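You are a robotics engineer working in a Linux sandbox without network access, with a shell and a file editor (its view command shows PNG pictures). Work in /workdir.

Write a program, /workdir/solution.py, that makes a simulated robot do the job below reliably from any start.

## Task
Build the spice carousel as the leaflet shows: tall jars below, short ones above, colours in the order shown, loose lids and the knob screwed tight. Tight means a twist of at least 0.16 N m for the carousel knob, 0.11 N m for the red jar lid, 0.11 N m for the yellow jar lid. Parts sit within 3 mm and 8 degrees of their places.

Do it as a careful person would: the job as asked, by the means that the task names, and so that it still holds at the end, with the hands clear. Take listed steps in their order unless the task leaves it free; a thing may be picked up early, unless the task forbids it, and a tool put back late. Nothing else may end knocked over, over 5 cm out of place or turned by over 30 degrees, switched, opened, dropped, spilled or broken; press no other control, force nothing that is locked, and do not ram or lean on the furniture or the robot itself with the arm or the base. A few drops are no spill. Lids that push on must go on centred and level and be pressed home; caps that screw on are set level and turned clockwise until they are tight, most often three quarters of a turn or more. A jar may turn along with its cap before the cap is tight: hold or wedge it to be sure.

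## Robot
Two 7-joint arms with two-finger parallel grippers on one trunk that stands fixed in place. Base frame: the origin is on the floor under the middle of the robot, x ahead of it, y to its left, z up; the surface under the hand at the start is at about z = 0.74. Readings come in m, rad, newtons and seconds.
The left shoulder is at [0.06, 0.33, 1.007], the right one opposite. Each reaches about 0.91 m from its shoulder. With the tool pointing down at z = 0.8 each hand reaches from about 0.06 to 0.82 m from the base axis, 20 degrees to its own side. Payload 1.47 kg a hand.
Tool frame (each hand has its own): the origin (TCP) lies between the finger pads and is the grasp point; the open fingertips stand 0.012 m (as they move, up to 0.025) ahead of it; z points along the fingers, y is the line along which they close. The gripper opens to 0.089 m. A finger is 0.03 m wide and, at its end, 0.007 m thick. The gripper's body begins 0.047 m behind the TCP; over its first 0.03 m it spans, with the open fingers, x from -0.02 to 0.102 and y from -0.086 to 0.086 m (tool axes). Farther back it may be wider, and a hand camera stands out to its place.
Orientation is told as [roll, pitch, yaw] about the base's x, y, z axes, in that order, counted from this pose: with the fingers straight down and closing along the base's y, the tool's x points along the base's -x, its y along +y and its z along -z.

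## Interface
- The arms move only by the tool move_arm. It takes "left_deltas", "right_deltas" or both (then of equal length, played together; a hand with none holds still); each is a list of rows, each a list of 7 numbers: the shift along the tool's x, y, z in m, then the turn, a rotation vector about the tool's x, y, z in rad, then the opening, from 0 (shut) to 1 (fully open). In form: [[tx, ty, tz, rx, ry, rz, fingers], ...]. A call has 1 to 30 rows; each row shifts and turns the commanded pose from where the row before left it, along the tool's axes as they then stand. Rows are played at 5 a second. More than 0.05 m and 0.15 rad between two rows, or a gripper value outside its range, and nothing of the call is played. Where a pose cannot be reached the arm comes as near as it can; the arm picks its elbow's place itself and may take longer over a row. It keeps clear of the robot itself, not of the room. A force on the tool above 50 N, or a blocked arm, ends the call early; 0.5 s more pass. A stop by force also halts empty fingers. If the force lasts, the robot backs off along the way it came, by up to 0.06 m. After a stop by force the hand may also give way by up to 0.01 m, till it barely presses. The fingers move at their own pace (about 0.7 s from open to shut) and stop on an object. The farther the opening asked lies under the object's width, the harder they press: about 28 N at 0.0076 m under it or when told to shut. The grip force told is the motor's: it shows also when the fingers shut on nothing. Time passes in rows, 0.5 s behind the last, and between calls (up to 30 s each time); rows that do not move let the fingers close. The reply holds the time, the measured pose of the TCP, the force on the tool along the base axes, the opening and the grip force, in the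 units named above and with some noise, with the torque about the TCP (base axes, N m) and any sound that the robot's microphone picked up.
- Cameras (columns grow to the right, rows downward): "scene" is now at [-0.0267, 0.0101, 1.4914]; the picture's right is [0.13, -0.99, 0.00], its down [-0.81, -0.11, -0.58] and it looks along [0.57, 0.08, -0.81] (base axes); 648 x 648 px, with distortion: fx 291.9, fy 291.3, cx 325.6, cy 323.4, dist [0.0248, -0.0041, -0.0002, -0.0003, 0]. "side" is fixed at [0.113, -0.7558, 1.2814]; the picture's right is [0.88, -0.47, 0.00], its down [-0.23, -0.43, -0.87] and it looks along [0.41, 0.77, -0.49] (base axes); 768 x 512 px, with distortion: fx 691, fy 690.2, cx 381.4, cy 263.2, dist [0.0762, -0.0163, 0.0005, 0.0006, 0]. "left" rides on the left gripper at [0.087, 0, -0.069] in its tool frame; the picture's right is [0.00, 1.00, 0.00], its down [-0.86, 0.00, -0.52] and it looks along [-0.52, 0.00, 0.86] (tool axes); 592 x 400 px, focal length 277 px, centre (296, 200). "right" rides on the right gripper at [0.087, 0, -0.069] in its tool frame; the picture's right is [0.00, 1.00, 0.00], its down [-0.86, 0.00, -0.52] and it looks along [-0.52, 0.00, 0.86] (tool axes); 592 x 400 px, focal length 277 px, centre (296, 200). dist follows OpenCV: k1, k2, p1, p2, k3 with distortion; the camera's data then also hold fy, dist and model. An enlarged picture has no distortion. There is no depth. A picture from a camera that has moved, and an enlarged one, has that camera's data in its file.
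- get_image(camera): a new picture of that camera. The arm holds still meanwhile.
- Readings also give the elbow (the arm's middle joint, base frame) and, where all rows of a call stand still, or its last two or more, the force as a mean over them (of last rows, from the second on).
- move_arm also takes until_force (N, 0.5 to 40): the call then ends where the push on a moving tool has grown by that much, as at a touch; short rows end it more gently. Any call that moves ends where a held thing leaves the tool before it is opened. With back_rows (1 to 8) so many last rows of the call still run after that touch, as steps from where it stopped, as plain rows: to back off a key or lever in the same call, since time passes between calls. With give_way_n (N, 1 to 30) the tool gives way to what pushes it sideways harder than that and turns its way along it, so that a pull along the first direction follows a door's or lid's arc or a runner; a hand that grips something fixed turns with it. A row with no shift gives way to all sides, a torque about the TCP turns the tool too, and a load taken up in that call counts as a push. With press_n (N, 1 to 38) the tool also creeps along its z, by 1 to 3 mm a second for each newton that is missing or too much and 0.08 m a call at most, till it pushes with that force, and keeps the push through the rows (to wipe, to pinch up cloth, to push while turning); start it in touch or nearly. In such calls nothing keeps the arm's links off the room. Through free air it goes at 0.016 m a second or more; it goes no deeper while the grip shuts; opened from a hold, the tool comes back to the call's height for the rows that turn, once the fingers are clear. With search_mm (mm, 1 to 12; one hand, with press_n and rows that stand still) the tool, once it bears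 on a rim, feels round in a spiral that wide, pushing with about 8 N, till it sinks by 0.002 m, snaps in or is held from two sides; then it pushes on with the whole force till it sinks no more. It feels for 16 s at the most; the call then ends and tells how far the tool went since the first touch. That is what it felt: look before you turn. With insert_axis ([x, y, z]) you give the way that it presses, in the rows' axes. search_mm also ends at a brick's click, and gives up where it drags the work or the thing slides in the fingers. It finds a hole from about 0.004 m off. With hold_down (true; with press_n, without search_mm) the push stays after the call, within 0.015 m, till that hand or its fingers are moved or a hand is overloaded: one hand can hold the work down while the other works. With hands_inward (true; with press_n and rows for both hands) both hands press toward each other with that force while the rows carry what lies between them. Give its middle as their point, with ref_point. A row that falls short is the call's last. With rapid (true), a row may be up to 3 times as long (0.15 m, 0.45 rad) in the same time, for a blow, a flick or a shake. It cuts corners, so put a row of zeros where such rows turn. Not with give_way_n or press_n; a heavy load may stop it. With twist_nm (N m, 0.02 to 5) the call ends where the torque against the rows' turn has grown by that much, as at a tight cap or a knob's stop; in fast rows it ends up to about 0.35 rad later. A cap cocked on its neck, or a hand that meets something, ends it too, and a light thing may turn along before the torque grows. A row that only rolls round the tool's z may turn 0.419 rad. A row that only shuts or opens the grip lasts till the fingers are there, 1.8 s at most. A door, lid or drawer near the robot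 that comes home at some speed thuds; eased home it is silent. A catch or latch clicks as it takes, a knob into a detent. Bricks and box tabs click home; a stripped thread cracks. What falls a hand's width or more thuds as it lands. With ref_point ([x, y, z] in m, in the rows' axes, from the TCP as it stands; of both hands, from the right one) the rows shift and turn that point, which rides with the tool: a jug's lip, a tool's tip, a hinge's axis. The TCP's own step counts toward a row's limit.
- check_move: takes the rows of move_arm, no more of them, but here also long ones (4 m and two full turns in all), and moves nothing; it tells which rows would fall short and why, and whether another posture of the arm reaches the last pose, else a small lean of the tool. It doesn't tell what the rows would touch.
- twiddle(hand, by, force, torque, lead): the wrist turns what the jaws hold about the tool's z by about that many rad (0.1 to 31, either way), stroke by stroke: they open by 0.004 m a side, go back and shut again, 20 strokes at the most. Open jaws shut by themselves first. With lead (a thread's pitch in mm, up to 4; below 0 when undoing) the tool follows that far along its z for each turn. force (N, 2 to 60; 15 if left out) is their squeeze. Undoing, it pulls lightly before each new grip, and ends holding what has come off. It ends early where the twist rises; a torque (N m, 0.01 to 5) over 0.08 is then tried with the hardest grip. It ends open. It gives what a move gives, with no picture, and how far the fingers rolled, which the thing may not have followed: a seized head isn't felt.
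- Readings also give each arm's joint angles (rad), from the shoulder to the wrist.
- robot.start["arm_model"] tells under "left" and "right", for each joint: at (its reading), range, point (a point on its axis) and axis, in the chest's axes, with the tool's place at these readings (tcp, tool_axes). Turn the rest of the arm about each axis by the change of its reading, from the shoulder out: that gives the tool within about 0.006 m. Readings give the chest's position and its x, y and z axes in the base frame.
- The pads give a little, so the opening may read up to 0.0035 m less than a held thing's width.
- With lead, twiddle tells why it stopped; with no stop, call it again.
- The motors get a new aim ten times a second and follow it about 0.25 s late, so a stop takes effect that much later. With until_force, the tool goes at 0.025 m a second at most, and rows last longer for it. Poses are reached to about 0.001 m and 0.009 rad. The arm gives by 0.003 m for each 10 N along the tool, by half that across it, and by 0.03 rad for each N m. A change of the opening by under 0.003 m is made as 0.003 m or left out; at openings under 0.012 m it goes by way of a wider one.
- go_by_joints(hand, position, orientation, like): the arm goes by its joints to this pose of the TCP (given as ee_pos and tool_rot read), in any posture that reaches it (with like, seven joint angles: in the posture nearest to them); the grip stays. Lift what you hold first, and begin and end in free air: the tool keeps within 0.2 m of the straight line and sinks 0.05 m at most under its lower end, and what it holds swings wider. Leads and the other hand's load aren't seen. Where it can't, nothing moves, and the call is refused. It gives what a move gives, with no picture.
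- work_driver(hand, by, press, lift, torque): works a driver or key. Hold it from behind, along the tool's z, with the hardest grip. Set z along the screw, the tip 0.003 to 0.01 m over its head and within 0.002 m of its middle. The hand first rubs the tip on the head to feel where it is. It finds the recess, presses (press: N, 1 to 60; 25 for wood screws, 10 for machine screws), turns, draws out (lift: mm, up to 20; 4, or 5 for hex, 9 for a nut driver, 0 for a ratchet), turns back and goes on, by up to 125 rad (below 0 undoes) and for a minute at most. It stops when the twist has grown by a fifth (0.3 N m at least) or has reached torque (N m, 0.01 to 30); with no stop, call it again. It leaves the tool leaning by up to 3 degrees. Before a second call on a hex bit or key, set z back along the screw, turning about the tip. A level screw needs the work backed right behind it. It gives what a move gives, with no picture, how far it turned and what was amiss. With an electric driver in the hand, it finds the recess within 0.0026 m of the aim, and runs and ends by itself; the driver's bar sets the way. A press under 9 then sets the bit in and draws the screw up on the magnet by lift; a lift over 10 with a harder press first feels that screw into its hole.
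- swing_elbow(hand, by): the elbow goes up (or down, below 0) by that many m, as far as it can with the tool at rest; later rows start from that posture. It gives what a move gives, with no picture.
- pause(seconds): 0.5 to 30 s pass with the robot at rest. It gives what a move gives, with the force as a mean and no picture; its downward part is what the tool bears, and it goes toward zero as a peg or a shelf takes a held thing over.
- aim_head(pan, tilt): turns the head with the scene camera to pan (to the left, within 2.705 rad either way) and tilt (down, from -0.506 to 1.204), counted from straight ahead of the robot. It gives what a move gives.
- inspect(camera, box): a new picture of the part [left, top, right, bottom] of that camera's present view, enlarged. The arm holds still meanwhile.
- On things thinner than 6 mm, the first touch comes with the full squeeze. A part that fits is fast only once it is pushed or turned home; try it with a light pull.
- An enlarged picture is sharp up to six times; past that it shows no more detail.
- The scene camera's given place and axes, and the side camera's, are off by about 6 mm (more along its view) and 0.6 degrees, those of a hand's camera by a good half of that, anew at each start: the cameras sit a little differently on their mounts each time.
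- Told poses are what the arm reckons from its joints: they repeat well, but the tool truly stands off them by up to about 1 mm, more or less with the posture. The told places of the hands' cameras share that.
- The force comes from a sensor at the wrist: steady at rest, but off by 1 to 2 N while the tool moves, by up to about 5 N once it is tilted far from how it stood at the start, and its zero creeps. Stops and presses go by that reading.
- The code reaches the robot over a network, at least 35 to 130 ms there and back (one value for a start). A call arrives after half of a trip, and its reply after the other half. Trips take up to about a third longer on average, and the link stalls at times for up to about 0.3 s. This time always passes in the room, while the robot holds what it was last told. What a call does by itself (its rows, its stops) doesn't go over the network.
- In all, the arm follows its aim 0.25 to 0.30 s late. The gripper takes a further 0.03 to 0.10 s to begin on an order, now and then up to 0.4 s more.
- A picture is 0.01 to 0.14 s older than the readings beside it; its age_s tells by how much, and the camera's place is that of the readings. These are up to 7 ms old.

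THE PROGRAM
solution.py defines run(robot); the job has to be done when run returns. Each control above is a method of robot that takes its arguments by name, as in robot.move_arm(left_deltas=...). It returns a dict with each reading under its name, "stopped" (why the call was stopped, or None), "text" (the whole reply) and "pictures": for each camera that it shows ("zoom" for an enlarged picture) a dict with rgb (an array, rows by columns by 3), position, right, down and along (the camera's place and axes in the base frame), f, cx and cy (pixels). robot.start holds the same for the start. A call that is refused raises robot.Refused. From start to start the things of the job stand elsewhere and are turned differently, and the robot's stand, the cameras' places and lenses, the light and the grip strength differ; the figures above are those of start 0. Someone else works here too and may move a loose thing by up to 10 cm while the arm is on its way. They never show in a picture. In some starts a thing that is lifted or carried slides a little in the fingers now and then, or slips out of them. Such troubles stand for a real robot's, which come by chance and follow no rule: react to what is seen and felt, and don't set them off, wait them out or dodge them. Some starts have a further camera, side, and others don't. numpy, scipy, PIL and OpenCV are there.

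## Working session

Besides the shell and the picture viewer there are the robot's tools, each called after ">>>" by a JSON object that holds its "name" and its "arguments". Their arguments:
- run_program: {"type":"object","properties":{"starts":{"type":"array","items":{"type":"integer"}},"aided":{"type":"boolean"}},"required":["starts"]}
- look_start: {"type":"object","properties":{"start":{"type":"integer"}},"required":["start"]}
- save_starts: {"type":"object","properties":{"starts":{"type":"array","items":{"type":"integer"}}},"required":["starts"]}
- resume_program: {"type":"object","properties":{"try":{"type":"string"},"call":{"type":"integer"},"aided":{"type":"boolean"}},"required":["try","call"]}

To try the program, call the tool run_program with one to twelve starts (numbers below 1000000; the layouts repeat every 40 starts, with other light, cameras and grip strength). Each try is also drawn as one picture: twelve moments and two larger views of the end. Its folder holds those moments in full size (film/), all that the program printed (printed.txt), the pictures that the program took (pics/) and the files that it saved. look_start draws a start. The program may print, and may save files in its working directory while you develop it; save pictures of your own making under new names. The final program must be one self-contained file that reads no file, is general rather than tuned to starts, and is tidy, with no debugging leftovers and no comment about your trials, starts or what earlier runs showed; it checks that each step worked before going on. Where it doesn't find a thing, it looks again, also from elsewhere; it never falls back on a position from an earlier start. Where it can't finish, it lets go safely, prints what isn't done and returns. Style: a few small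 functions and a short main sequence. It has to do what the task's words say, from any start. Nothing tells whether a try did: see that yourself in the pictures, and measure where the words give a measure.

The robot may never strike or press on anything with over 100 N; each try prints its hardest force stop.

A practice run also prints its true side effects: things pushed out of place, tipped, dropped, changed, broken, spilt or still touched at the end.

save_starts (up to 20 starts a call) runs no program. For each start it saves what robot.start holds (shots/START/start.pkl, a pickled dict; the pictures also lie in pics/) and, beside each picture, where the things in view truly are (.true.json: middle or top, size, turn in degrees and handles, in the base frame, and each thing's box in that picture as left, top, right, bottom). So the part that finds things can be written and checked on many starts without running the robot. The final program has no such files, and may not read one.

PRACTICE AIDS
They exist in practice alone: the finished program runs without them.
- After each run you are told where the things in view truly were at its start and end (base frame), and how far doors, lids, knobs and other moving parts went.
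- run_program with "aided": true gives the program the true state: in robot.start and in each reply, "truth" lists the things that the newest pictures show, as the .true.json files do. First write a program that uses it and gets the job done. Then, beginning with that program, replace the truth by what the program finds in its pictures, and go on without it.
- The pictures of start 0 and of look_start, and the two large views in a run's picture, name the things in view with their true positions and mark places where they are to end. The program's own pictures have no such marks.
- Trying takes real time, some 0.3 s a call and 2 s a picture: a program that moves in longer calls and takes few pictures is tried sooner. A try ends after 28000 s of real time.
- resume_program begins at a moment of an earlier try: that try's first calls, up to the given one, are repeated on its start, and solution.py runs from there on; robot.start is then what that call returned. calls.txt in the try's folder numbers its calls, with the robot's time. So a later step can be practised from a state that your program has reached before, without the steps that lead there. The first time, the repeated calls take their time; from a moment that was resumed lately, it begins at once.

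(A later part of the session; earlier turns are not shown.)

```bash
cd /workdir; wc -l dev/*.py; cat dev/mk.sh dev/res.sh; ls runs | tail -5
```

```text
    46 dev/ba.py
   124 dev/base.py
    27 dev/e1.py
    12 dev/e10.py
    20 dev/e2.py
    16 dev/e3.py
    39 dev/e4.py
    26 dev/e5.py
    10 dev/e6.py
    15 dev/e7.py
    33 dev/e8.py
    19 dev/e9.py
     9 dev/ed.py
    51 dev/ef.py
     7 dev/f1.py
    18 dev/f2.py
    11 dev/f3.py
    23 dev/hm.py
    34 dev/lib.py
     5 dev/mont.py
    36 dev/off.py
   472 dev/p1.py
   338 dev/p2.py
   314 dev/p3.py
   311 dev/p4.py
     2 dev/resume_tail.py
    18 dev/s1.py
    15 dev/t.py
    16 dev/t2.py
    48 dev/tail.py
     6 dev/x.py
  2121 total
#!/bin/bash
# mk.sh dev [tail] | final
cd /workdir/dev
if [ "$1" = final ]; then
  for f in p1.py p2.py p3.py p4.py; do grep -v '#D$' $f; [ $f != p4.py ] && printf '\n\n'; done > ../solution.py
else
  for f in p1.py p2.py p3.py p4.py tail.py $2; do cat $f; printf '\n\n'; done > ../solution.py
fi
python3 -m py_compile ../solution.py && wc -l ../solution.py; rm -rf ../__pycache__
#!/bin/bash
# res.sh RUNFOLDER STEP [STOP] : build a solution that resumes at this step
cd /workdir/dev
python3 - $1 $2 ${3:-99} <<'P' > resume_tail.py
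import sys,pickle,base64,zlib,glob
f=glob.glob(f'/workdir/runs/{sys.argv[1]}*/state{sys.argv[2]}.pkl')[0]; S=pickle.load(open(f,'rb'))
print(f"RESUME = pickle.loads(zlib.decompress(base64.b64decode({base64.b64encode(zlib.compress(pickle.dumps(S)))!r})))\nSTOP_AT = {sys.argv[3]}")
print(f, 'call',S['calls'],file=sys.stderr)
P
./mk.sh dev resume_tail.py
029_start0
030_start0
031_start0
032_start0
033_start0
```

```bash
cd /workdir; cat dev/p1.py
```

```text
"""Builds the spice carousel. Lengths are in metres, angles in radians, places in the base frame."""
from collections import namedtuple
from itertools import islice, product

import cv2
import numpy as np
from scipy.spatial.transform import Rotation

UP = np.array([0.0, 0.0, 1.0])
MAT = 0.746
CELL = 0.0025
TABLE = (0.30, 1.00, -0.62, 0.74)
POCKET_CIRCLE = 0.058
COLOURS = ("red", "yellow", "green", "blue", "black", "white")      # anticlockwise from above
HUES = {"red": 0.0, "wood": 0.8, "yellow": 1.55, "green": 2.4, "blue": -2.05}


def rot(vector):
    return Rotation.from_rotvec(vector).as_matrix()


def unit(v):
    return v / np.maximum(np.linalg.norm(v, axis=-1, keepdims=True), 1e-12)


def wrap(angle, period=2 * np.pi):
    return (angle + period / 2) % period - period / 2


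def level(angle):
    """The level unit vector of an azimuth."""
    return np.stack([np.cos(angle), np.sin(angle), np.zeros_like(angle)], -1)


def bearing(v):
    return np.arctan2(v[1], v[0])


def swing_from(a, b):
    """The shortest turn that takes direction a to direction b, as a rotation vector."""
    axis = np.cross(a, b)
    return unit(axis) * np.arctan2(np.linalg.norm(axis), a @ b)


# ---------------------------------------------------------------- models of the parts and the hand

class Shape:
    """A turned part, in mm as (radius, height): its profile, the circles on it that show, and its coloured ones."""

    def __init__(self, profile, rims, paint, pockets=()):
        self.r, self.z = np.array(profile, float).T / 1000
        self.height = self.z[-1]
        rims = [(0, *c) for c in rims] + [(POCKET_CIRCLE * level(k * np.pi / 3), *c) for c in pockets for k in range(6)]
        self.rims, self.tangents = np.hstack([self.circle(c, r / 1000, z / 1000) for c, r, z in rims])
        self.paint = np.vstack([self.circle(0, r / 1000, z / 1000)[0] for r, z in paint])
        self.walls = np.array([(np.interp(z, self.z[i:i + 2], self.r[i:i + 2]), z, dr / dz)
                               for i, (dr, dz) in enumerate(zip(np.diff(self.r), np.diff(self.z))) if abs(dr) < 2 * dz
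                               for z in np.arange(self.z[i] + 0.0015, self.z[i + 1] - 0.001, 0.003)])
        steps = np.r_[0, np.cumsum(np.hypot(np.diff(self.r), np.diff(self.z)))]
        along = np.unique(np.r_[steps, np.arange(0, steps[-1], 0.009)])
        skin = [*zip(np.interp(along, steps, self.r), np.interp(along, steps, self.z)), (self.r[-1] / 2, self.height)]
        self.skin = np.vstack([self.circle(0, r, z)[0][::2] for r, z in skin] + [self.rims[::3]])

    @staticmethod
    def circle(centre, r, z):
        a = np.linspace(0, 2 * np.pi, 12 + int(r * 900), endpoint=False)
        return np.array([centre + r * level(a) + z * UP, level(a + np.pi / 2)])

    def outline(self, eye):
        """Points and tangents of the rims, and of the silhouette as seen from eye."""
        r, z, slope = self.walls.T
        cosine = (r + slope * (eye[2] - z)) / max(np.hypot(*eye[:2]), 1e-6)
        r, z, slope, cosine = (np.tile(v[abs(cosine) < 1], 2)[:, None] for v in (r, z, slope, cosine))
        out = level(bearing(eye) + np.arccos(cosine[:, 0]) * np.repeat([1, -1], len(r) // 2))
        return np.vstack([self.rims, r * out + z * UP]), np.vstack([self.tangents, unit(slope * out + UP)])


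def jar_shape(height, label, lidded):
    rims = [(21, z) for z in (0.5, *label)]
    band = [(21.2, z) for z in np.linspace(label[0] + 2, label[1] - 2, 4)]
    if lidded:
        return Shape([(21, 0), (21, height - 12), (21.5, height - 12), (21.5, height + 2)],
                     rims + [(21.5, height - 11.5), (21.5, height + 1.6)], band + [(12, height + 2.2), (21.7, height - 5)])
    return Shape([(21, 0), (21, height - 14), (18, height - 12), (18, height)],
                 rims + [(21, height - 14), (18, height - 12), (18, height), (15.8, height)], band)


SHAPES = {
    "foot": Shape([(75, 0), (75, 12), (20, 18), (4, 18), (4, 169), (3.1, 171)], [(75, 0), (75, 12), (3.5, 171)], [(50, 16)]),
    "tray": Shape([(85, 0), (85, 5), (12.5, 5), (12.5, 30)], [(85, 0), (85, 5), (12.5, 30), (4.2, 30)], [(25, 5.2)],
                  pockets=[(22.3, 14), (25.5, 14)]),
    "ring": Shape([(20, 0), (20, 8)], [(20, 8), (20, 0), (4.2, 7.5)], [(10, 8.2), (15, 8.2)]),
    "sleeve": Shape([(11.2, 0), (11.2, 70)], [(11.2, 70), (11.2, 0), (4.3, 69), (4.3, 1)], [(11.4, 35), (8, 70.2)]),
    "knob": Shape([(12, 0), (12, 15), (8.5, 36), (16.5, 41), (16.5, 54), (11, 60)],
                  [(12, 0), (16.5, 41), (16.5, 54), (11, 60)], [(12.2, 8), (16.7, 47), (6, 60.2)]),
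    "lid": Shape([(21.5, 0), (21.5, 14)], [(21.5, 0), (21.5, 13.6)], [(8, 14.2), (15, 14.2), (21.7, 7)]),
    "tall": jar_shape(82, (16.5, 52.5), True), "open tall": jar_shape(82, (16.5, 52.5), False),
    "short": jar_shape(52, (11, 34), True), "open short": jar_shape(52, (11, 34), False),
}


class Thing:
    """A part with its pose: p is the middle of its underside, the third column of R its axis."""

    def __init__(self, kind, colour=None, p=None, R=np.eye(3)):
        self.kind, self.colour, self.p, self.R = kind, colour, p, R
        self.riders = []

    def __str__(self):
        return f"{self.colour} {self.kind}" + " jar" * self.is_jar

    @property
    def is_jar(self):
        return self.kind.endswith(("tall", "short"))

    @property
    def shape(self):
        return SHAPES[self.kind]

    def at(self, height):
        return self.p + height * self.R[:, 2]

    @property
    def middle(self):
        return self.at(self.shape.height / 2)

    @property
    def skin(self):
        return self.p + self.shape.skin @ self.R.T

    @property
    def tilt(self):
        return np.arccos(np.clip(self.R[2, 2], -1, 1))

    def moved(self, p, R=np.eye(3)):
        return Thing(self.kind, self.colour, np.array(p, float), R)

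    def place(self, p, R):
        """Gives the part a new pose; what rides on it goes along."""
        for rider in self.riders:
            rider.place(p + R @ self.R.T @ (rider.p - self.p), R @ self.R.T @ rider.R)
        self.p, self.R = p, R

    def holds(self, points, margin=0.0):
        """Which points lie in the part, grown by margin."""
        q, s = (points - self.p) @ self.R, self.shape
        return np.hypot(q[..., 0], q[..., 1]) < np.interp(q[..., 2], s.z, s.r, -1, -1) + margin

    def in_sight(self, points, eye, others=()):
        """Which of these points on the part are not hidden from eye by the part itself or by others."""
        rays = points[:, None] + unit(eye - points)[:, None] * np.r_[0.001, 0.003:0.15:0.005][:, None]
        hidden = self.holds(rays, -0.0003).any(1)
        for other in others:
            gap = np.linalg.norm(rays[:, ::4] - other.middle, axis=2).min(initial=1)
            if other is not self and gap < other.shape.r.max() + other.shape.height / 2 + 0.01:
                hidden |= other.holds(rays[:, 1:], 0.0015).any(1)
        return ~hidden

    def outline(self, eye, others=()):
        points, tangents = self.shape.outline((eye - self.p) @ self.R)
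        points, tangents = self.p + points @ self.R.T, tangents @ self.R.T
        seen = self.in_sight(points, eye, others)
        pieces = [(points[seen], tangents[seen])] + [jar.outline(eye, others) for jar in self.riders]
        return tuple(np.vstack(piece) for piece in zip(*pieces))


def tip_reach(gap):
    """How far the fingertips stand ahead of the TCP at this opening."""
    return np.sqrt(0.0547 ** 2 - (gap / 2 - 0.0094) ** 2) - 0.030


def hand_boxes(gap):
    """The +y half of the hand as boxes (x0, x1, y0, y1, z0, z1) in the tool frame, fingers first."""
    h, t = gap / 2, tip_reach(gap)
    return np.array([
        [-0.015, 0.015, h, h + 0.007, t - 0.038, t], [-0.009, 0.009, h, h + 0.013, t - 0.038, t - 0.008],
        [-0.014, 0.014, h - 0.002, h + 0.019, -0.047, t - 0.038], [-0.007, 0.007, h, h + 0.033, -0.047, -0.028],
        [-0.007, 0.007, 0, 0.055 + 0.35 * gap, -0.07, -0.038], [-0.025, 0.029, 0, 0.051, -0.085, -0.047],
        [-0.037, 0.037, 0, 0.052, -0.22, -0.085], [-0.056, 0, 0, 0.017, -0.119, -0.082],
        [0.075, 0.112, 0, 0.013, -0.096, -0.062], [0.035, 0.08, 0, 0.007, -0.125, -0.086],
        [-0.06, 0.06, 0, 0.06, -0.3, -0.2]])


def box_corners(boxes):
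    """The corners of the boxes and of their mirror images."""
    corners = np.stack([boxes[:, [i, j, k]] for i in (0, 1) for j in (2, 3) for k in (4, 5)], 1)
    return np.vstack([corners, corners * [1, -1, 1]])


# ---------------------------------------------------------------- seeing

CAMERA_AT = np.array([0.0867, 0.0, -0.0688])
CAMERA_AXES = rot([0, -0.5435, 0]) @ rot([0, 0, np.pi / 2])


class Camera:
    """What is learnt about a hand camera: the error of its mount and the colour in which it shows the mat."""

    def __init__(self):
        self.mount = np.zeros(6)
        self.mat = np.ones(3)


class View:
    """One picture of a hand camera."""

    def __init__(self, picture, camera, tool_p, tool_R, gap):
        self.camera, self.tool_p, self.tool_R, self.gap = camera, tool_p, tool_R, gap
        self.f, self.centre = picture["f"], np.array([picture["cx"], picture["cy"]]) - 0.5
        self.image = cv2.GaussianBlur(np.float32(picture["rgb"]), (0, 0), 0.7) + 5
        self.update()

    def update(self):
        """Places the camera by what is known of its mount, and masks the fingers."""
        self.p = self.tool_p + self.tool_R @ (CAMERA_AT + CAMERA_AXES @ self.camera.mount[:3])
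        self.R = self.tool_R @ CAMERA_AXES @ rot(self.camera.mount[3:])
        self.clear = np.pad(np.ones(np.array(self.image.shape[:2]) - 6, np.float32), 3)
        for corners in box_corners(hand_boxes(self.gap)[:6] + [-0.001, 0.001] * 3):
            pixels = self.project(self.tool_p + corners @ self.tool_R.T)
            cv2.fillConvexPoly(self.clear, cv2.convexHull(np.int32(pixels)), 0)

    def project(self, points):
        q = (points - self.p) @ self.R
        return self.centre + self.f * q[..., :2] / np.maximum(q[..., 2:], 0.005)

    def sample(self, image, pixels):
        return cv2.remap(image, np.float32(pixels), None, cv2.INTER_LINEAR)

    def shows(self, points):
        return self.sample(self.clear, self.project(points)[None])[0] > 0.99 if len(points) else np.zeros(0, bool)

    def flat(self, image, corner, size, z):
        """The image as laid on the level plane z: a grid of size (nx, ny) that starts at corner."""
        K = np.array([[self.f, 0, self.centre[0]], [0, self.f, self.centre[1]], [0, 0, 1]])
        H = K @ self.R.T @ np.column_stack([[0, CELL, 0], [CELL, 0, 0], np.r_[corner, z] - self.p])
        return cv2.warpPerspective(image, H, size[::-1], flags=cv2.INTER_LINEAR | cv2.WARP_INVERSE_MAP)

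    def edges(self, thing, others, span):
        """Looks up to span across the thing's outline for edges: points, normals, edge pixels, weights."""
        points, tangents = thing.outline(self.p, others)
        shown = self.shows(points)
        if shown.sum() < 8:
            return None
        points, u = points[shown], self.project(points[shown])
        normals = unit(self.project(points + 1e-4 * tangents[shown]) - u)[:, ::-1] * [1, -1]
        span = max(span * self.f / np.linalg.norm(thing.middle - self.p), 1.5)
        offsets = np.arange(-np.ceil(span) - 1, np.ceil(span) + 1.1, 0.5)
        lines = u[:, None] + offsets[:, None] * normals[:, None]
        along = normals[:, None, ::-1] * [1, -1]
        colours = sum(self.sample(self.image, lines + k * along) for k in (-1, 0, 1)) / 3
        slope = np.linalg.norm(colours[:, 2:] - colours[:, :-2], axis=2)
        a, b, c, offsets = slope[:, :-2], slope[:, 1:-1], slope[:, 2:], offsets[2:-2]
        peaks = np.where((b >= a) & (b > c) & (self.sample(self.clear, lines[:, 2:-2]) > 0.99), b, 0)
        best = np.arange(len(u)), np.argmax(np.sqrt(peaks) * np.exp(-0.7 * (offsets / span) ** 2), 1)
        shift = offsets[best[1]] + 0.25 * (a - c)[best] / np.minimum((a - 2 * b + c)[best], -1e-6)
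        contrast = peaks[best] / (colours[:, 2:-2][best].mean(1) + 15)
        return points, normals, u + np.clip(shift, -span, span)[:, None] * normals, np.minimum(contrast / 0.12, 1) ** 2


STANDING = np.array([0.02, 0.02, 1e-5, 1e-5, 1e-5, 1e-5])          # how freely a fit may shift and turn a part
FREE = np.array([0.01, 0.01, 0.01, 0.2, 0.2, 1e-5])
MOUNT = np.array([0.004, 0.004, 0.004, 0.01, 0.01, 0.01])


def fit(things, views, freedom, others=(), spans=(0.005, 0.003, 0.0015, 0.001), cameras=()):
    """Moves the things, and the mounts of the cameras given, till their outlines lie on the views' edges.

    Returns for each thing the share of its visible outline that is borne out."""
    sigma = np.concatenate([freedom + (t.kind == "tray") * np.r_[0, 0, 0, 0, 0, 0.3] for t in things]
                           + [MOUNT] * len(cameras))
    total = np.concatenate([np.zeros(6 * len(things))] + [c.mount for c in cameras])
    for span in spans:
        found = [(i, v, (e[0] - t.p) @ t.R, *e[1:]) for i, t in enumerate(things) for v in views
                 if (e := v.edges(t, others, span))]
        for _ in range(3):
            A, b = np.diag(sigma ** -2.0), -total / sigma ** 2
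            hits, counts = np.zeros(len(things)), np.full(len(things), 10.0)
            for i, view, local, normals, pixels, weights in found:
                t, R = things[i], view.R
                q = (t.p + local @ t.R.T - view.p) @ R
                error = ((view.centre + view.f * q[:, :2] / q[:, 2:] - pixels) * normals).sum(1)
                g = view.f / q[:, 2:] * np.c_[normals, -(normals * q[:, :2]).sum(1) / q[:, 2]]
                J, index = np.c_[g @ R.T, np.cross(local, g @ R.T @ t.R)], np.arange(6) + 6 * i
                if view.camera in cameras:
                    J = np.c_[J, -g, np.cross(g, q)]
                    index = np.r_[index, np.arange(6) + 6 * (len(things) + cameras.index(view.camera))]
                pixel = q[:, 2] / view.f
                w = weights / (1 + (error / np.maximum(span / 3 / pixel, 0.4)) ** 2)
                A[np.ix_(index, index)] += J.T @ (J * w[:, None])
                b[index] -= J.T @ (w * error)
                hits[i] += np.sqrt(weights) @ (abs(error) < np.maximum(0.0007 / pixel, 0.8))
                counts[i] += len(error)
            step = np.linalg.solve(A, b)
            total += step
            for t, d in zip(things, step.reshape(-1, 6)):
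                t.place(t.p + d[:3], t.R @ rot(d[3:]))
            for camera, mount in zip(cameras, total.reshape(-1, 6)[len(things):]):
                camera.mount = mount.copy()
            for view in views if cameras else ():
                view.update()
    return hits / counts


def tint_of(thing, views, others=()):
    """The thing's coloured faces against the mat, in logarithms: red over green, green over blue, brightness."""
    paint, samples = thing.shape.paint, [np.zeros((1, 3))]
    normals = np.where(paint[:, 2:] > thing.shape.height, UP, unit(paint * [1, 1, 0])) @ thing.R.T
    points = thing.p + paint @ thing.R.T
    for view in views:
        seen = points[view.shows(points) & ((unit(view.p - points) * normals).sum(1) > 0.4)]
        seen = seen[thing.in_sight(seen, view.p, others)]
        if len(seen):
            samples.append(np.log(view.sample(view.image, view.project(seen)[None])[0] / view.camera.mat))
    return np.median(np.vstack(samples) @ [[1, 0, 1 / 3], [-1, 1, 1 / 3], [0, -1, 1 / 3]], 0)


def colour_of(thing, views, others=()):
    x, y, brightness = tint_of(thing, views, others)
    if x == y == brightness == 0:
        return None
    if np.hypot(x, y) < 0.2:
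        return "white" if brightness > -0.3 else "black"
    return min(HUES, key=lambda name: abs(wrap(HUES[name] - np.arctan2(y, x))))


class EdgeStack:
    """The edges on which the views agree, in level slices over a part of the table."""

    STEP = 0.004

    def __init__(self, views):
        self.views, self.corner, self.slices = views, np.array(TABLE[::2]), {}
        self.size = tuple(int(n) for n in (np.array(TABLE[1::2]) - self.corner) / CELL)

    def slice(self, k):
        """Strength and doubled direction of the edges at height k * STEP, as complex numbers."""
        if k not in self.slices:
            total, seen = np.zeros((*self.size, 2), np.float32), np.zeros(self.size, np.float32)
            for view in self.views:
                image, clear = (view.flat(i, self.corner, self.size, k * self.STEP) for i in (view.image, view.clear))
                gx, gy = (cv2.Sobel(cv2.log(image + 15), -1, *d, scale=0.125) for d in ((0, 1), (1, 0)))
                xx, yy, xy = (cv2.transform(v, np.ones((1, 3))) for v in (gx * gx, gy * gy, gx * gy))
                clear = cv2.erode(clear, None)
                total += np.dstack([xx - yy, 2 * xy]) * (clear / (xx + yy + 0.05 ** 2))[..., None]
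                seen += clear
            total = cv2.GaussianBlur(total / (seen[..., None] + 0.5), (0, 0), 0.6)
            self.slices[k] = np.pad(total, ((48, 48), (48, 48), (0, 0)))
        return self.slices[k]

    def match(self, thing):
        """How well the thing, as it is turned and as high as it is, fits with its middle over each cell."""
        points, tangents = thing.outline(thing.middle + 0.4 * UP)
        cells = np.rint((points - thing.middle)[:, :2] / CELL).astype(int) + 48
        sides = 2 * (abs(tangents @ thing.R[:, 2]) > 0.7) + ((points - thing.middle) @ thing.R[:, 1] > 0)
        total = np.zeros((4, *self.size, 2), np.float32)
        for (i, j), z, (x, y, _), side in zip(cells, points[:, 2], tangents, sides):
            part = self.slice(round(z / self.STEP))[i:i + self.size[0], j:j + self.size[1]]
            total[side] += cv2.multiply(part, (y * y - x * x, -2 * x * y, 0, 0))
        return np.mean([np.sqrt(np.maximum(total[k, ..., 0] + total[k, ..., 1], 0) / np.sum(sides == k)) for k in set(sides)], 0) ** 2

    def guesses(self, poses, count):
        """The best places for a thing that may be posed in any of these ways, best first."""
        scores = np.array([self.match(t) for t in poses])
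        best = scores.max(0)
        cells = np.argwhere(best >= cv2.dilate(best, np.ones((7, 7))))
        for i, j in cells[np.argsort(-best[tuple(cells.T)])[:count]]:
            t = poses[scores[:, i, j].argmax()]
            t = t.moved(t.p + np.r_[self.corner + CELL * np.array([i, j]) - t.middle[:2], 0], t.R)
            t.score = best[i, j]  #D
            yield t


def resting(thing, tilt, yaw, ground=MAT):
    """The thing, tilted towards yaw, with its lowest point on the ground."""
    R = rot(yaw * UP) @ rot([0, tilt, 0])
    return thing.moved((ground - (thing.shape.skin @ R[2]).min()) * UP, R)


def postures(kind, toppled):
    if toppled:
        return [resting(Thing(kind), tilt, yaw, MAT - 0.002) for yaw in np.arange(24) * np.pi / 12
                for tilt in ((1.47,) if kind == "knob" else (1.57, 1.0, 0.3))]
    return [resting(Thing(kind), 0, yaw) for yaw in np.arange(8 if kind == "tray" else 1) * np.pi / 24]


def overlap(a, b):
    return any(t.holds(o.middle + 0.8 * (o.skin - o.middle)).any() for t, o in ((a, b), (b, a)))


def settle(thing, views, others, spans=(0.007, 0.004, 0.002, 0.001)):
    """Fits a loose thing, standing on the mat unless it plainly doesn't. Returns how well it is borne out."""
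    free = thing.moved(thing.p, thing.R)
    share = fit([free], views, FREE, others, spans)[0]
    if free.tilt < 0.3:
        thing.p, thing.R = np.r_[free.at(free.shape.height)[:2], MAT], rot(bearing(free.R[:, 0]) * UP)
        standing = fit([thing], views, STANDING, others, spans[-3:])[0]
        if standing > share - 0.06 or free.tilt < 0.05 and abs(free.p[2] - MAT) < 0.004:
            return standing
    thing.p, thing.R = free.p, free.R
    return share


def variants(guess):
    """Other poses whose outline could be mistaken for this one's."""
    if guess.tilt < 0.5:
        top = guess.at(guess.shape.height)
        for other in (resting(guess, 0.22, k * np.pi / 3, MAT - 0.006) for k in range(6) if guess.is_jar):
            yield other.moved(other.p + (top - other.at(other.shape.height)) * [1, 1, 0], other.R)
        return
    yaw = bearing(guess.R[:, 2])
    for turn, tilt, shift in product((0, np.pi), {guess.tilt, 1.0}, (-0.008, 0.008)):
        other = resting(guess, tilt, yaw + turn, MAT - 0.004)
        yield other.moved(other.p + (guess.middle - other.middle) * [1, 1, 0] + shift * level(yaw), other.R)


def locate(guess, views, others, good):
    """The best fit near a guess, with its share. A share under good has similar poses tried too."""
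    first = guess.moved(guess.p, guess.R)
    fits = [(settle(first, views, others), first)]
    if fits[0][0] < good or first.tilt > 0.05:
        fits += [(settle(v, views, others), v) for v in variants(guess if guess.tilt > 0.5 else first)]
    return max(fits, key=lambda f: f[0] + 0.04 * (f[1].tilt < 0.01))


def search(wanted, views, known, typical, leaflet=None):
    """Gives the wanted things their places, standing or toppled. Returns those that weren't found."""
    stack, wanted, known = EdgeStack(views), list(wanted), list(known)

    def taken(guess):
        behind = leaflet is not None and guess.middle[0] > leaflet[0, 0] and guess.middle[1] < leaflet[:, 1].max()
        return behind or any(overlap(guess, t) for t in known)

    for kinds, ways in ((set(SHAPES) - {"knob"}, [False]), (SHAPES, [False, True])):
        found = []
        for kind, toppled in product({t.kind for t in wanted} & set(kinds), ways):
            colours = [t.colour for t in wanted if t.kind == kind]
            guesses = (g for g in stack.guesses(postures(kind, toppled), 300)
                       if not taken(g) and colour_of(g, views, known) in colours)
            for guess in islice(guesses, len(colours) + 1 + 4 * toppled):
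                found.append(locate(guess, views, known, 0.9 * typical))
        for share, guess in sorted(found, key=lambda f: -f[0]):
            colour = colour_of(guess, views, known)
            match = [t for t in wanted if (t.kind, t.colour) == (guess.kind, colour)]
            if match and share > typical * (0.72 if len(ways) == 1 else 0.62) and not taken(guess):
                match[0].p, match[0].R = guess.p, guess.R
                match[0].share = share  #D
                wanted.remove(match[0])
                known.append(match[0])
    return wanted


def calibrate(views, cameras):
    """Learns the cameras' mounts and the mat's colour from the plainest things in view."""
    for spans in ((0.012, 0.008, 0.005, 0.003), (0.006, 0.004, 0.002, 0.001)):
        stack = EdgeStack(views)
        things = [t for kind, count in (("foot", 1), ("tray", 2), ("tall", 3), ("short", 4), ("ring", 1))
                  for t in stack.guesses(postures(kind, False), count)]
        shares = fit(things, views, STANDING, things, spans, cameras)
    grid = np.mgrid[-0.2:0.1:0.01, -0.3:0.35:0.01, 0:1].reshape(3, -1).T + things[0].p
    for camera in cameras:
        camera.mat = np.median(np.vstack([v.sample(v.image, v.project(grid)[None])[0][v.shows(grid)]
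                                          for v in views if v.camera is camera]), 0)
    return np.median(shares)
def leaflet_points(views, foot):
    """The face of the leaflet, whose lower edge is the strongest straight one behind the foot and to its right."""
    stack = EdgeStack(views)
    i, j = ((foot.p[:2] + [0.1, -0.36] - stack.corner) / CELL).astype(int) + 48
    edge = stack.slice(round(MAT / stack.STEP))[i:i + 24, j:j + 130, 0].mean(1)
    y, z = np.mgrid[-0.48:0.04:0.015, 0:0.28:0.015].reshape(2, -1)
    return foot.p + np.c_[0.095 + CELL * np.argmax(edge > 0.6 * edge.max()) + 0.2 * z, y, z]
```

```bash
cd /workdir; cat dev/p2.py
```

```text
# ---------------------------------------------------------------- the arms

OPEN = 0.0888
TOOL_AT_ZERO = np.diag([-1.0, 1.0, -1.0])


class Trouble(Exception):
    """A step didn't go as planned."""


def attitude(heading, tilt):
    """The camera stands towards heading; the fingers lean that way by tilt (camera up), or away (camera low)."""
    return rot(heading * UP) @ rot([0, -tilt, 0]) @ np.diag([1.0, -1.0, -1.0])


def heading_of(R):
    return bearing(-R[:, 1]) - np.pi / 2


def shifted(pose, by):
    return pose[0] + by, pose[1]


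def raised(pose, height):
    return shifted(pose, height * UP)


def backed_off(pose, distance):
    return shifted(pose, -distance * pose[1][:, 2])


def swung(pose, centre, angle):
    """The pose turned about the vertical through centre."""
    return centre + rot(angle * UP) @ (pose[0] - centre), rot(angle * UP) @ pose[1]


def arc(pose, centre, angle, rise=0.0, step=0.08):
    return [raised(swung(pose, centre, angle * t), rise * t) for t in np.linspace(0, 1, int(abs(angle) / step) + 2)[1:]]


def line(start, end, turn=None):
    """Poses from start to end, one to a row. The heading changes by turn, or else the short way round."""
    (p0, R0), (p1, R1) = start, end
    turn = wrap(heading_of(R1) - heading_of(R0)) if turn is None else turn
    rest = Rotation.from_matrix(R0.T @ rot(-turn * UP) @ R1).as_rotvec()
    count = int(max(np.linalg.norm(p1 - p0) / 0.035, (abs(turn) + np.linalg.norm(rest)) / 0.14)) + 1
    return [(p0 + t * (p1 - p0), rot(t * turn * UP) @ R0 @ rot(t * rest)) for t in np.linspace(0, 1, count + 1)[1:]]


class Arm:
    """One arm with its gripper and camera. Poses are pairs (TCP, tool axes)."""

    def __init__(self, robot, readings, name):
        self.robot, self.readings, self.name = robot, readings, name
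        self.side = 1 if name == "left" else -1
        self.shoulder = np.array([0.06, 0.33 * self.side, 1.007])
        self.rest = np.array([0.36, 0.54 * self.side, 1.07]), attitude(0.3 * self.side, 0.4)
        self.camera, self.opening = Camera(), OPEN
        self.load = self.hold = self.origin = None

    def __getitem__(self, reading):
        return np.array(self.readings[f"{self.name}_{reading}"])

    @property
    def pose(self):
        return self["ee_pos"], Rotation.from_euler("xyz", self["tool_rot"]).as_matrix() @ TOOL_AT_ZERO

    @property
    def gap(self):
        return float(self["opening"])

    @property
    def is_parked(self):
        return np.linalg.norm(self.pose[0] - self.rest[0]) < 0.02

    def twist(self, centre):
        """The torque on the hand about the vertical through centre."""
        return (self["torque"] + np.cross(self.pose[0] - centre, self["ft_force"]))[2]

    def roll(self, pose):
        """The heading of a pose against the direction from the shoulder: about the angle of the last joint."""
        return wrap(heading_of(pose[1]) - bearing(pose[0] - self.shoulder))

    def wrist(self, pose):
        """About the middle of the wrist, which stands off the tool's axis towards a point under the shoulder."""
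        on_axis = pose[0] - 0.2467 * pose[1][:, 2]
        towards = self.shoulder - 0.3 * (1 + pose[1][2, 2]) * UP - on_axis
        return on_axis + 0.076 * unit(towards - (towards @ pose[1][:, 2]) * pose[1][:, 2])

    def slack(self, pose):
        """How much farther the arm could stretch at this pose."""
        return 0.649 - np.linalg.norm(self.wrist(pose) - self.shoulder)

    def strain(self, pose):
        """The cost of a pose for the arm alone."""
        slack, roll = self.slack(pose), abs(self.roll(pose))
        return 20 * max(0.04 - slack, 0) + 0.4 * (roll / np.pi) ** 2 if slack > 0.006 and roll < 3.0 else np.inf

    def flight(self, start, end):
        """As line, but turning the way that keeps the last joint within its range."""
        roll = self.roll(start)
        if np.allclose(start[0], self.pose[0], atol=0.15) and abs(roll) > 2.4:
            joint = self["joint angles"][6] * self.side
            roll = joint + wrap(roll - joint)
        sweep = bearing(end[0] - self.shoulder) - bearing(start[0] - self.shoulder)
        return line(start, end, self.roll(end) - roll + sweep)

    def rows(self, poses):
        return [[*map(float, R.T @ (q - p)), *map(float, Rotation.from_matrix(R.T @ Q).as_rotvec()), self.opening / OPEN]
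                for (p, R), (q, Q) in zip([self.pose, *poses], poses)]

    def reaches(self, stops):
        """Asks the robot whether it can go through these poses."""
        legs = [self.flight(a, b) for a, b in zip([self.pose, *stops], stops)]
        skip = sum(map(len, legs)) // (30 - len(legs)) + 1
        poses = [pose for leg in legs for pose in leg[::-skip][::-1]]
        try:
            text = self.robot.check_move(**{f"{self.name}_deltas": self.rows(poses)})["text"]
        except self.robot.Refused:
            log("   check refused")  #D
            return False
        if "every row is in reach" not in text: log("   check:", text[:230])  #D
        return "every row is in reach" in text

    def play(self, poses, expect_stop=False, **options):
        """Follows the poses and comes to rest. Tells whether the move was stopped."""
        rows = self.rows(poses) + [[0.0] * 6 + [self.opening / OPEN]]
        for i in range(0, len(rows), 30):
            reply = self.robot.move_arm(**{f"{self.name}_deltas": rows[i:i + 30]}, **options)
            self.readings.update(reply)
            note(self, reply)  #D
            if reply["stopped"] and not expect_stop:
                raise Trouble(f"the {self.name} arm was stopped: {reply['stopped']}")
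            if reply["stopped"]:
                return True
        return False

    def go(self, pose, **options):
        return self.play(line(self.pose, pose), **options)

    def settle_at(self, pose, within=0.0004):
        """Goes to a pose near by, and again while it stands off it."""
        for _ in range(3):
            if np.linalg.norm(self.pose[0] - pose[0]) < within and np.allclose(self.pose[1], pose[1], atol=15 * within):
                return
            self.go(pose)
        if np.linalg.norm(self.pose[0] - pose[0]) > 0.003:
            raise Trouble(f"the {self.name} arm falls short")

    def touch(self, pose, force=7):
        """Goes slowly towards a pose. Tells whether it met something."""
        return self.go(pose, expect_stop=True, until_force=force)

    def fingers(self, opening):
        self.opening = min(opening, OPEN)
        self.play([])

    def grip(self, width):
        self.fingers(0.0)
        self.check_grip(width)

    def check_grip(self, width):
        if not -0.005 < self.gap - width < 0.0025:
            raise Trouble(f"the {self.name} hand closed to {self.gap:.4f} m, not on something {width:.4f} m wide")

    def look(self):
        picture = self.robot.get_image(camera=self.name)["pictures"][self.name]
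        view = View(picture, self.camera, *self.pose, self.gap)
        keep(self, view, picture)  #D
        return view


# ---------------------------------------------------------------- planning

class Hold:
    """A way to have a thing in the hand: its pose (p, R) in the tool frame, and its width between the pads."""

    def __init__(self, p, R, width):
        self.p, self.R, self.width = p, R, width

    def tool(self, thing, spin):
        """The tool's pose for a thing that stands so, the hand being turned round the thing's axis by spin."""
        R = thing.R @ rot(spin * UP) @ self.R.T
        return thing.p - R @ self.p, R

    def spin(self, thing, pose):
        return bearing((thing.R.T @ pose[1] @ self.R)[:, 0])

    def like(self, thing, pose):
        """The tool's pose for the thing that is most like the one given."""
        return self.tool(thing, self.spin(thing, pose))

    def carried(self, thing, pose):
        return thing.moved(pose[0] + pose[1] @ self.p, pose[1] @ self.R)


def pinch(height, tilt, width, depth, x=0.0):
    """The pads meet the thing's axis at that height, depth behind the fingertips and x off their middle."""
    R = attitude(0, tilt).T
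    return Hold(np.array([x, 0, tip_reach(width) - depth]) - height * R[:, 2], R, width)


def jar_holds(height):
    return ([pinch(height - 0.016, tilt, 0.042, 0.008, 0.007) for tilt in (0.35, 0.55, 0.15, 0.75)]
            + [pinch(height - 0.016, tilt, 0.042, 0.008) for tilt in (-0.75, -1.0, 1.0)]
            + [pinch(0.55 * height, tilt, 0.042, 0.007) for tilt in (0.8, -0.8, 1.57, -1.57)])


HOLDS = {
    "ring": [pinch(0.0047, 0.66, 0.040, 0.003, -0.012), pinch(0.004, 0.0, 0.040, 0.0025)],
    "tray": [pinch(0.020, 0.66, 0.025, 0.003, -0.012)],
    "sleeve": [pinch(0.060, tilt, 0.0224, 0.003, -0.012) for tilt in (0.66, 0.9)]
    + [pinch(0.06, 0.0, 0.0224, 0.008), pinch(0.055, 0.8, 0.0224, 0.0), pinch(0.035, 1.57, 0.0224, 0.006)],
    "lid": [pinch(0.0105, tilt, 0.043, 0.004, x) for tilt, x in ((0.0, 0.0), (0.15, 0.0), (0.3, -0.003), (0.5, -0.006))],
    "knob": [pinch(0.0475, tilt, 0.033, 0.007) for tilt in (0.78, 0.55, 0.3, 1.47, -1.47)]
    + [Hold(np.array([0, -0.03, tip_reach(0.06) - 0.006]), rot([-np.pi / 2, 0, 0]) @ rot(np.pi / 2 * UP), 0.060)],
    "tall": jar_holds(0.082), "open tall": jar_holds(0.082), "short": jar_holds(0.052), "open short": jar_holds(0.052),
}
STEADYING = {"tall": [pinch(0.034, tilt, 0.042, 0.007) for tilt in (-0.9, -1.0)],
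             "short": [pinch(0.025, -1.57, 0.042, 0.006)]}
SPINS = np.arange(24) * np.pi / 12
ROOM_NEEDED = np.array([1.5, 1.5, 3, 3, 4, 4, 8, 6, 4, 2, 10]) / 1000     # by each box of the hand


def room(pose, gap, points, needed=ROOM_NEEDED):
    """How far each point is from the hand, in multiples of the room that is needed there (3 at most)."""
    q, boxes = (points - pose[0]) @ pose[1], hand_boxes(gap)
    q[:, 1] = abs(q[:, 1])
    near = (abs(q[:, 0] - 0.02) < 0.115) & (q[:, 1] < 0.1) & (q[:, 2] < 0.035)
    d = np.maximum(boxes[:, None, 0::2] - q[near], q[near] - boxes[:, None, 1::2])
    result = np.full(len(points), 3.0)
    result[near] = np.minimum((np.linalg.norm(np.maximum(d, 0), axis=2) / needed[:, None]).min(0), 3)
    return result


def hand_skin(pose, gap):
    """Points along the edges of the hand's boxes."""
    corners = box_corners(hand_boxes(gap))
    edges = [corners[:, i] * t + corners[:, i | bit] * (1 - t)
             for bit in (1, 2, 4) for i in range(8) if not i & bit for t in np.linspace(0, 1, 7)]
    return pose[0] + np.vstack(edges) @ pose[1].T


class Obstacles:
    """Points on all that a hand may run into, each with its owner if that could be moved away."""

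    def __init__(self, fixed, loose):
        self.loose = list(loose)
        pieces = [fixed] + [t.skin for t in self.loose]
        self.points, self.owners = np.vstack(pieces), np.repeat(np.arange(len(pieces)) - 1, [len(p) for p in pieces])

    def judge(self, arm, poses, gap, ground=MAT):
        """The cost of coming to the first pose by way of the others (infinite if it can't be) and what is in the way."""
        strain = arm.strain(poses[0])
        rooms, corners = np.full(len(self.points), 3.0), box_corners(hand_boxes(gap))
        for pose in poses:
            wrist = arm.wrist(pose)
            heights = (pose[0][2] + corners @ pose[1][2]).min(1).reshape(2, -1) - ground
            if strain == np.inf or heights[:, :2].min() < 0 or heights[:, 2:].min() < 0.007 or wrist[2] < ground + 0.07:
                return np.inf, []
            rooms = np.minimum(rooms, room(pose, gap, self.points))
            if wrist[2] < 1.0:
                rooms = np.minimum(rooms, (np.linalg.norm(self.points - wrist, axis=1) - 0.055) / 0.01)
        owners = np.unique(self.owners[rooms < 1])
        if -1 in owners:
            return np.inf, []
        blockers, least = [self.loose[i] for i in owners], rooms[~np.isin(self.owners, owners)].min()
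        return strain + 0.3 * (3 - least) + sum(5 if t.kind == "tray" else 1.5 for t in blockers), blockers

    def passable(self, poses, gap, arm):
        """Whether the hand and what it carries pass all with room to spare."""
        for pose in poses:
            if room(pose, gap, self.points).min() < 3:
                return False
            if arm.load:
                skin = arm.hold.carried(arm.load, pose).skin
                centre = (skin.min(0) + skin.max(0))[:2] / 2
                radius = np.linalg.norm(skin[:, :2] - centre, axis=1).max() + 0.015
                under = np.linalg.norm(self.points[:, :2] - centre, axis=1) < radius
                if skin[:, 2].min() < self.points[under, 2].max(initial=MAT) + 0.015:
                    return False
        return True


class Seat:
    """Where a thing is to go: offset from a base part, in that part's axes. From entry above, it is led in."""

    def __init__(self, base, offset=(0, 0, 0), entry=0.018, holds=None, crew=None):
        self.base, self.offset, self.entry, self.holds, self.crew = base, np.array(offset, float), entry, holds, crew

    def ghost(self, thing):
        return thing.moved(self.base.p + self.base.R @ self.offset, self.base.R)


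Stance = namedtuple("Stance", "cost pose blockers")
Way = namedtuple("Way", "cost arm hold take put")
Crew = namedtuple("Crew", "cost turn turner hold start sweep holder steady blockers")


def stances(arm, hold, thing, gap, obstacles, spins=SPINS, rise=0.09):
    """The best ways for the hand to stand round a thing."""
    found, ground = [], min(MAT, thing.skin[:, 2].min()) - 0.0002
    for spin in spins:
        pose = hold.tool(thing, spin)
        if pose[1][2, 2] < -0.4 and abs(pose[1][2, 1]) < 0.3 and arm.slack(raised(pose, rise)) > 0.004:
            cost, blockers = obstacles.judge(arm, [raised(pose, h) for h in (0, 0.025, 0.05, 0.075, 0.1)], gap, ground)
            found += [Stance(cost + 2 * abs(pose[1][2, 1]), pose, blockers)] * int(cost < np.inf)
    return sorted(found, key=lambda s: s.cost)[:3]


def best_stroke(costs, steps):
    """Of the costs at all SPINS, the run of one of these lengths that is best: its cost, upper end and sweep."""
    options = [(np.max([np.roll(costs, k) for k in range(n + 1)], 0) + 0.8 / n, n) for n in steps]
    worst, n = min(options, key=lambda option: option[0].min())
    return worst.min(), worst.argmin(), n * SPINS[1]


def crews(arms, tray, jar, lid, obstacles):
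    """Ways for one hand to steady a jar in its pocket while the other turns the lid, the tray being turned first."""
    outward, found = bearing(jar.p - tray.p), []
    neighbours = np.vstack([t.skin for t in tray.riders if t is not jar])
    rod = np.r_[tray.p[:2], 0] + np.arange(0.85, 0.92, 0.004)[:, None] * UP
    for grip, off, hold in product(STEADYING[jar.kind.split()[-1]], (0, -0.2, 0.2), HOLDS["lid"]):
        steady = grip.tool(jar, outward + off - bearing(jar.R[:, 0]))
        poses, other_hand = [hold.tool(lid, spin) for spin in SPINS], hand_skin(steady, 0.042)
        rooms = np.array([min(room(pose, 0.048, other_hand, np.maximum(ROOM_NEEDED * 0.8, 0.004)).min(),
                              room(pose, 0.048, rod, ROOM_NEEDED + 0.004).min()) for pose in poses])
        crowding = np.where(rooms < 1, np.inf, 1 / np.maximum(rooms, 1)) + 0.3 * (3 - room(steady, 0.05, neighbours).min())
        for side, (turner, holder) in product(np.arange(-5, 6) * np.pi / 12, (arms, arms[::-1])):
            turn = wrap(np.pi + side - outward)
            turned, held = [swung(pose, tray.p, turn) for pose in poses], swung(steady, tray.p, turn)
            strains = [c if c == np.inf else c + turner.strain(raised(pose, 0.02)) for c, pose in zip(crowding, turned)]
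            cost, k, sweep = best_stroke(np.array(strains), (1, 2, 3, 4))
            if cost < np.inf:
                more, blockers = obstacles.judge(holder, [backed_off(held, d) for d in (0, 0.02, 0.04, 0.07, 0.11)], 0.06)
                askew = abs(wrap(holder.roll(held) - np.pi)) * abs(held[1][2, 0])
                found.append(Crew(cost + more + askew ** 2, turn, turner, hold, turned[k], sweep, holder, held, blockers))
    return sorted((crew for crew in found if crew.cost < np.inf), key=lambda crew: crew.cost)
```

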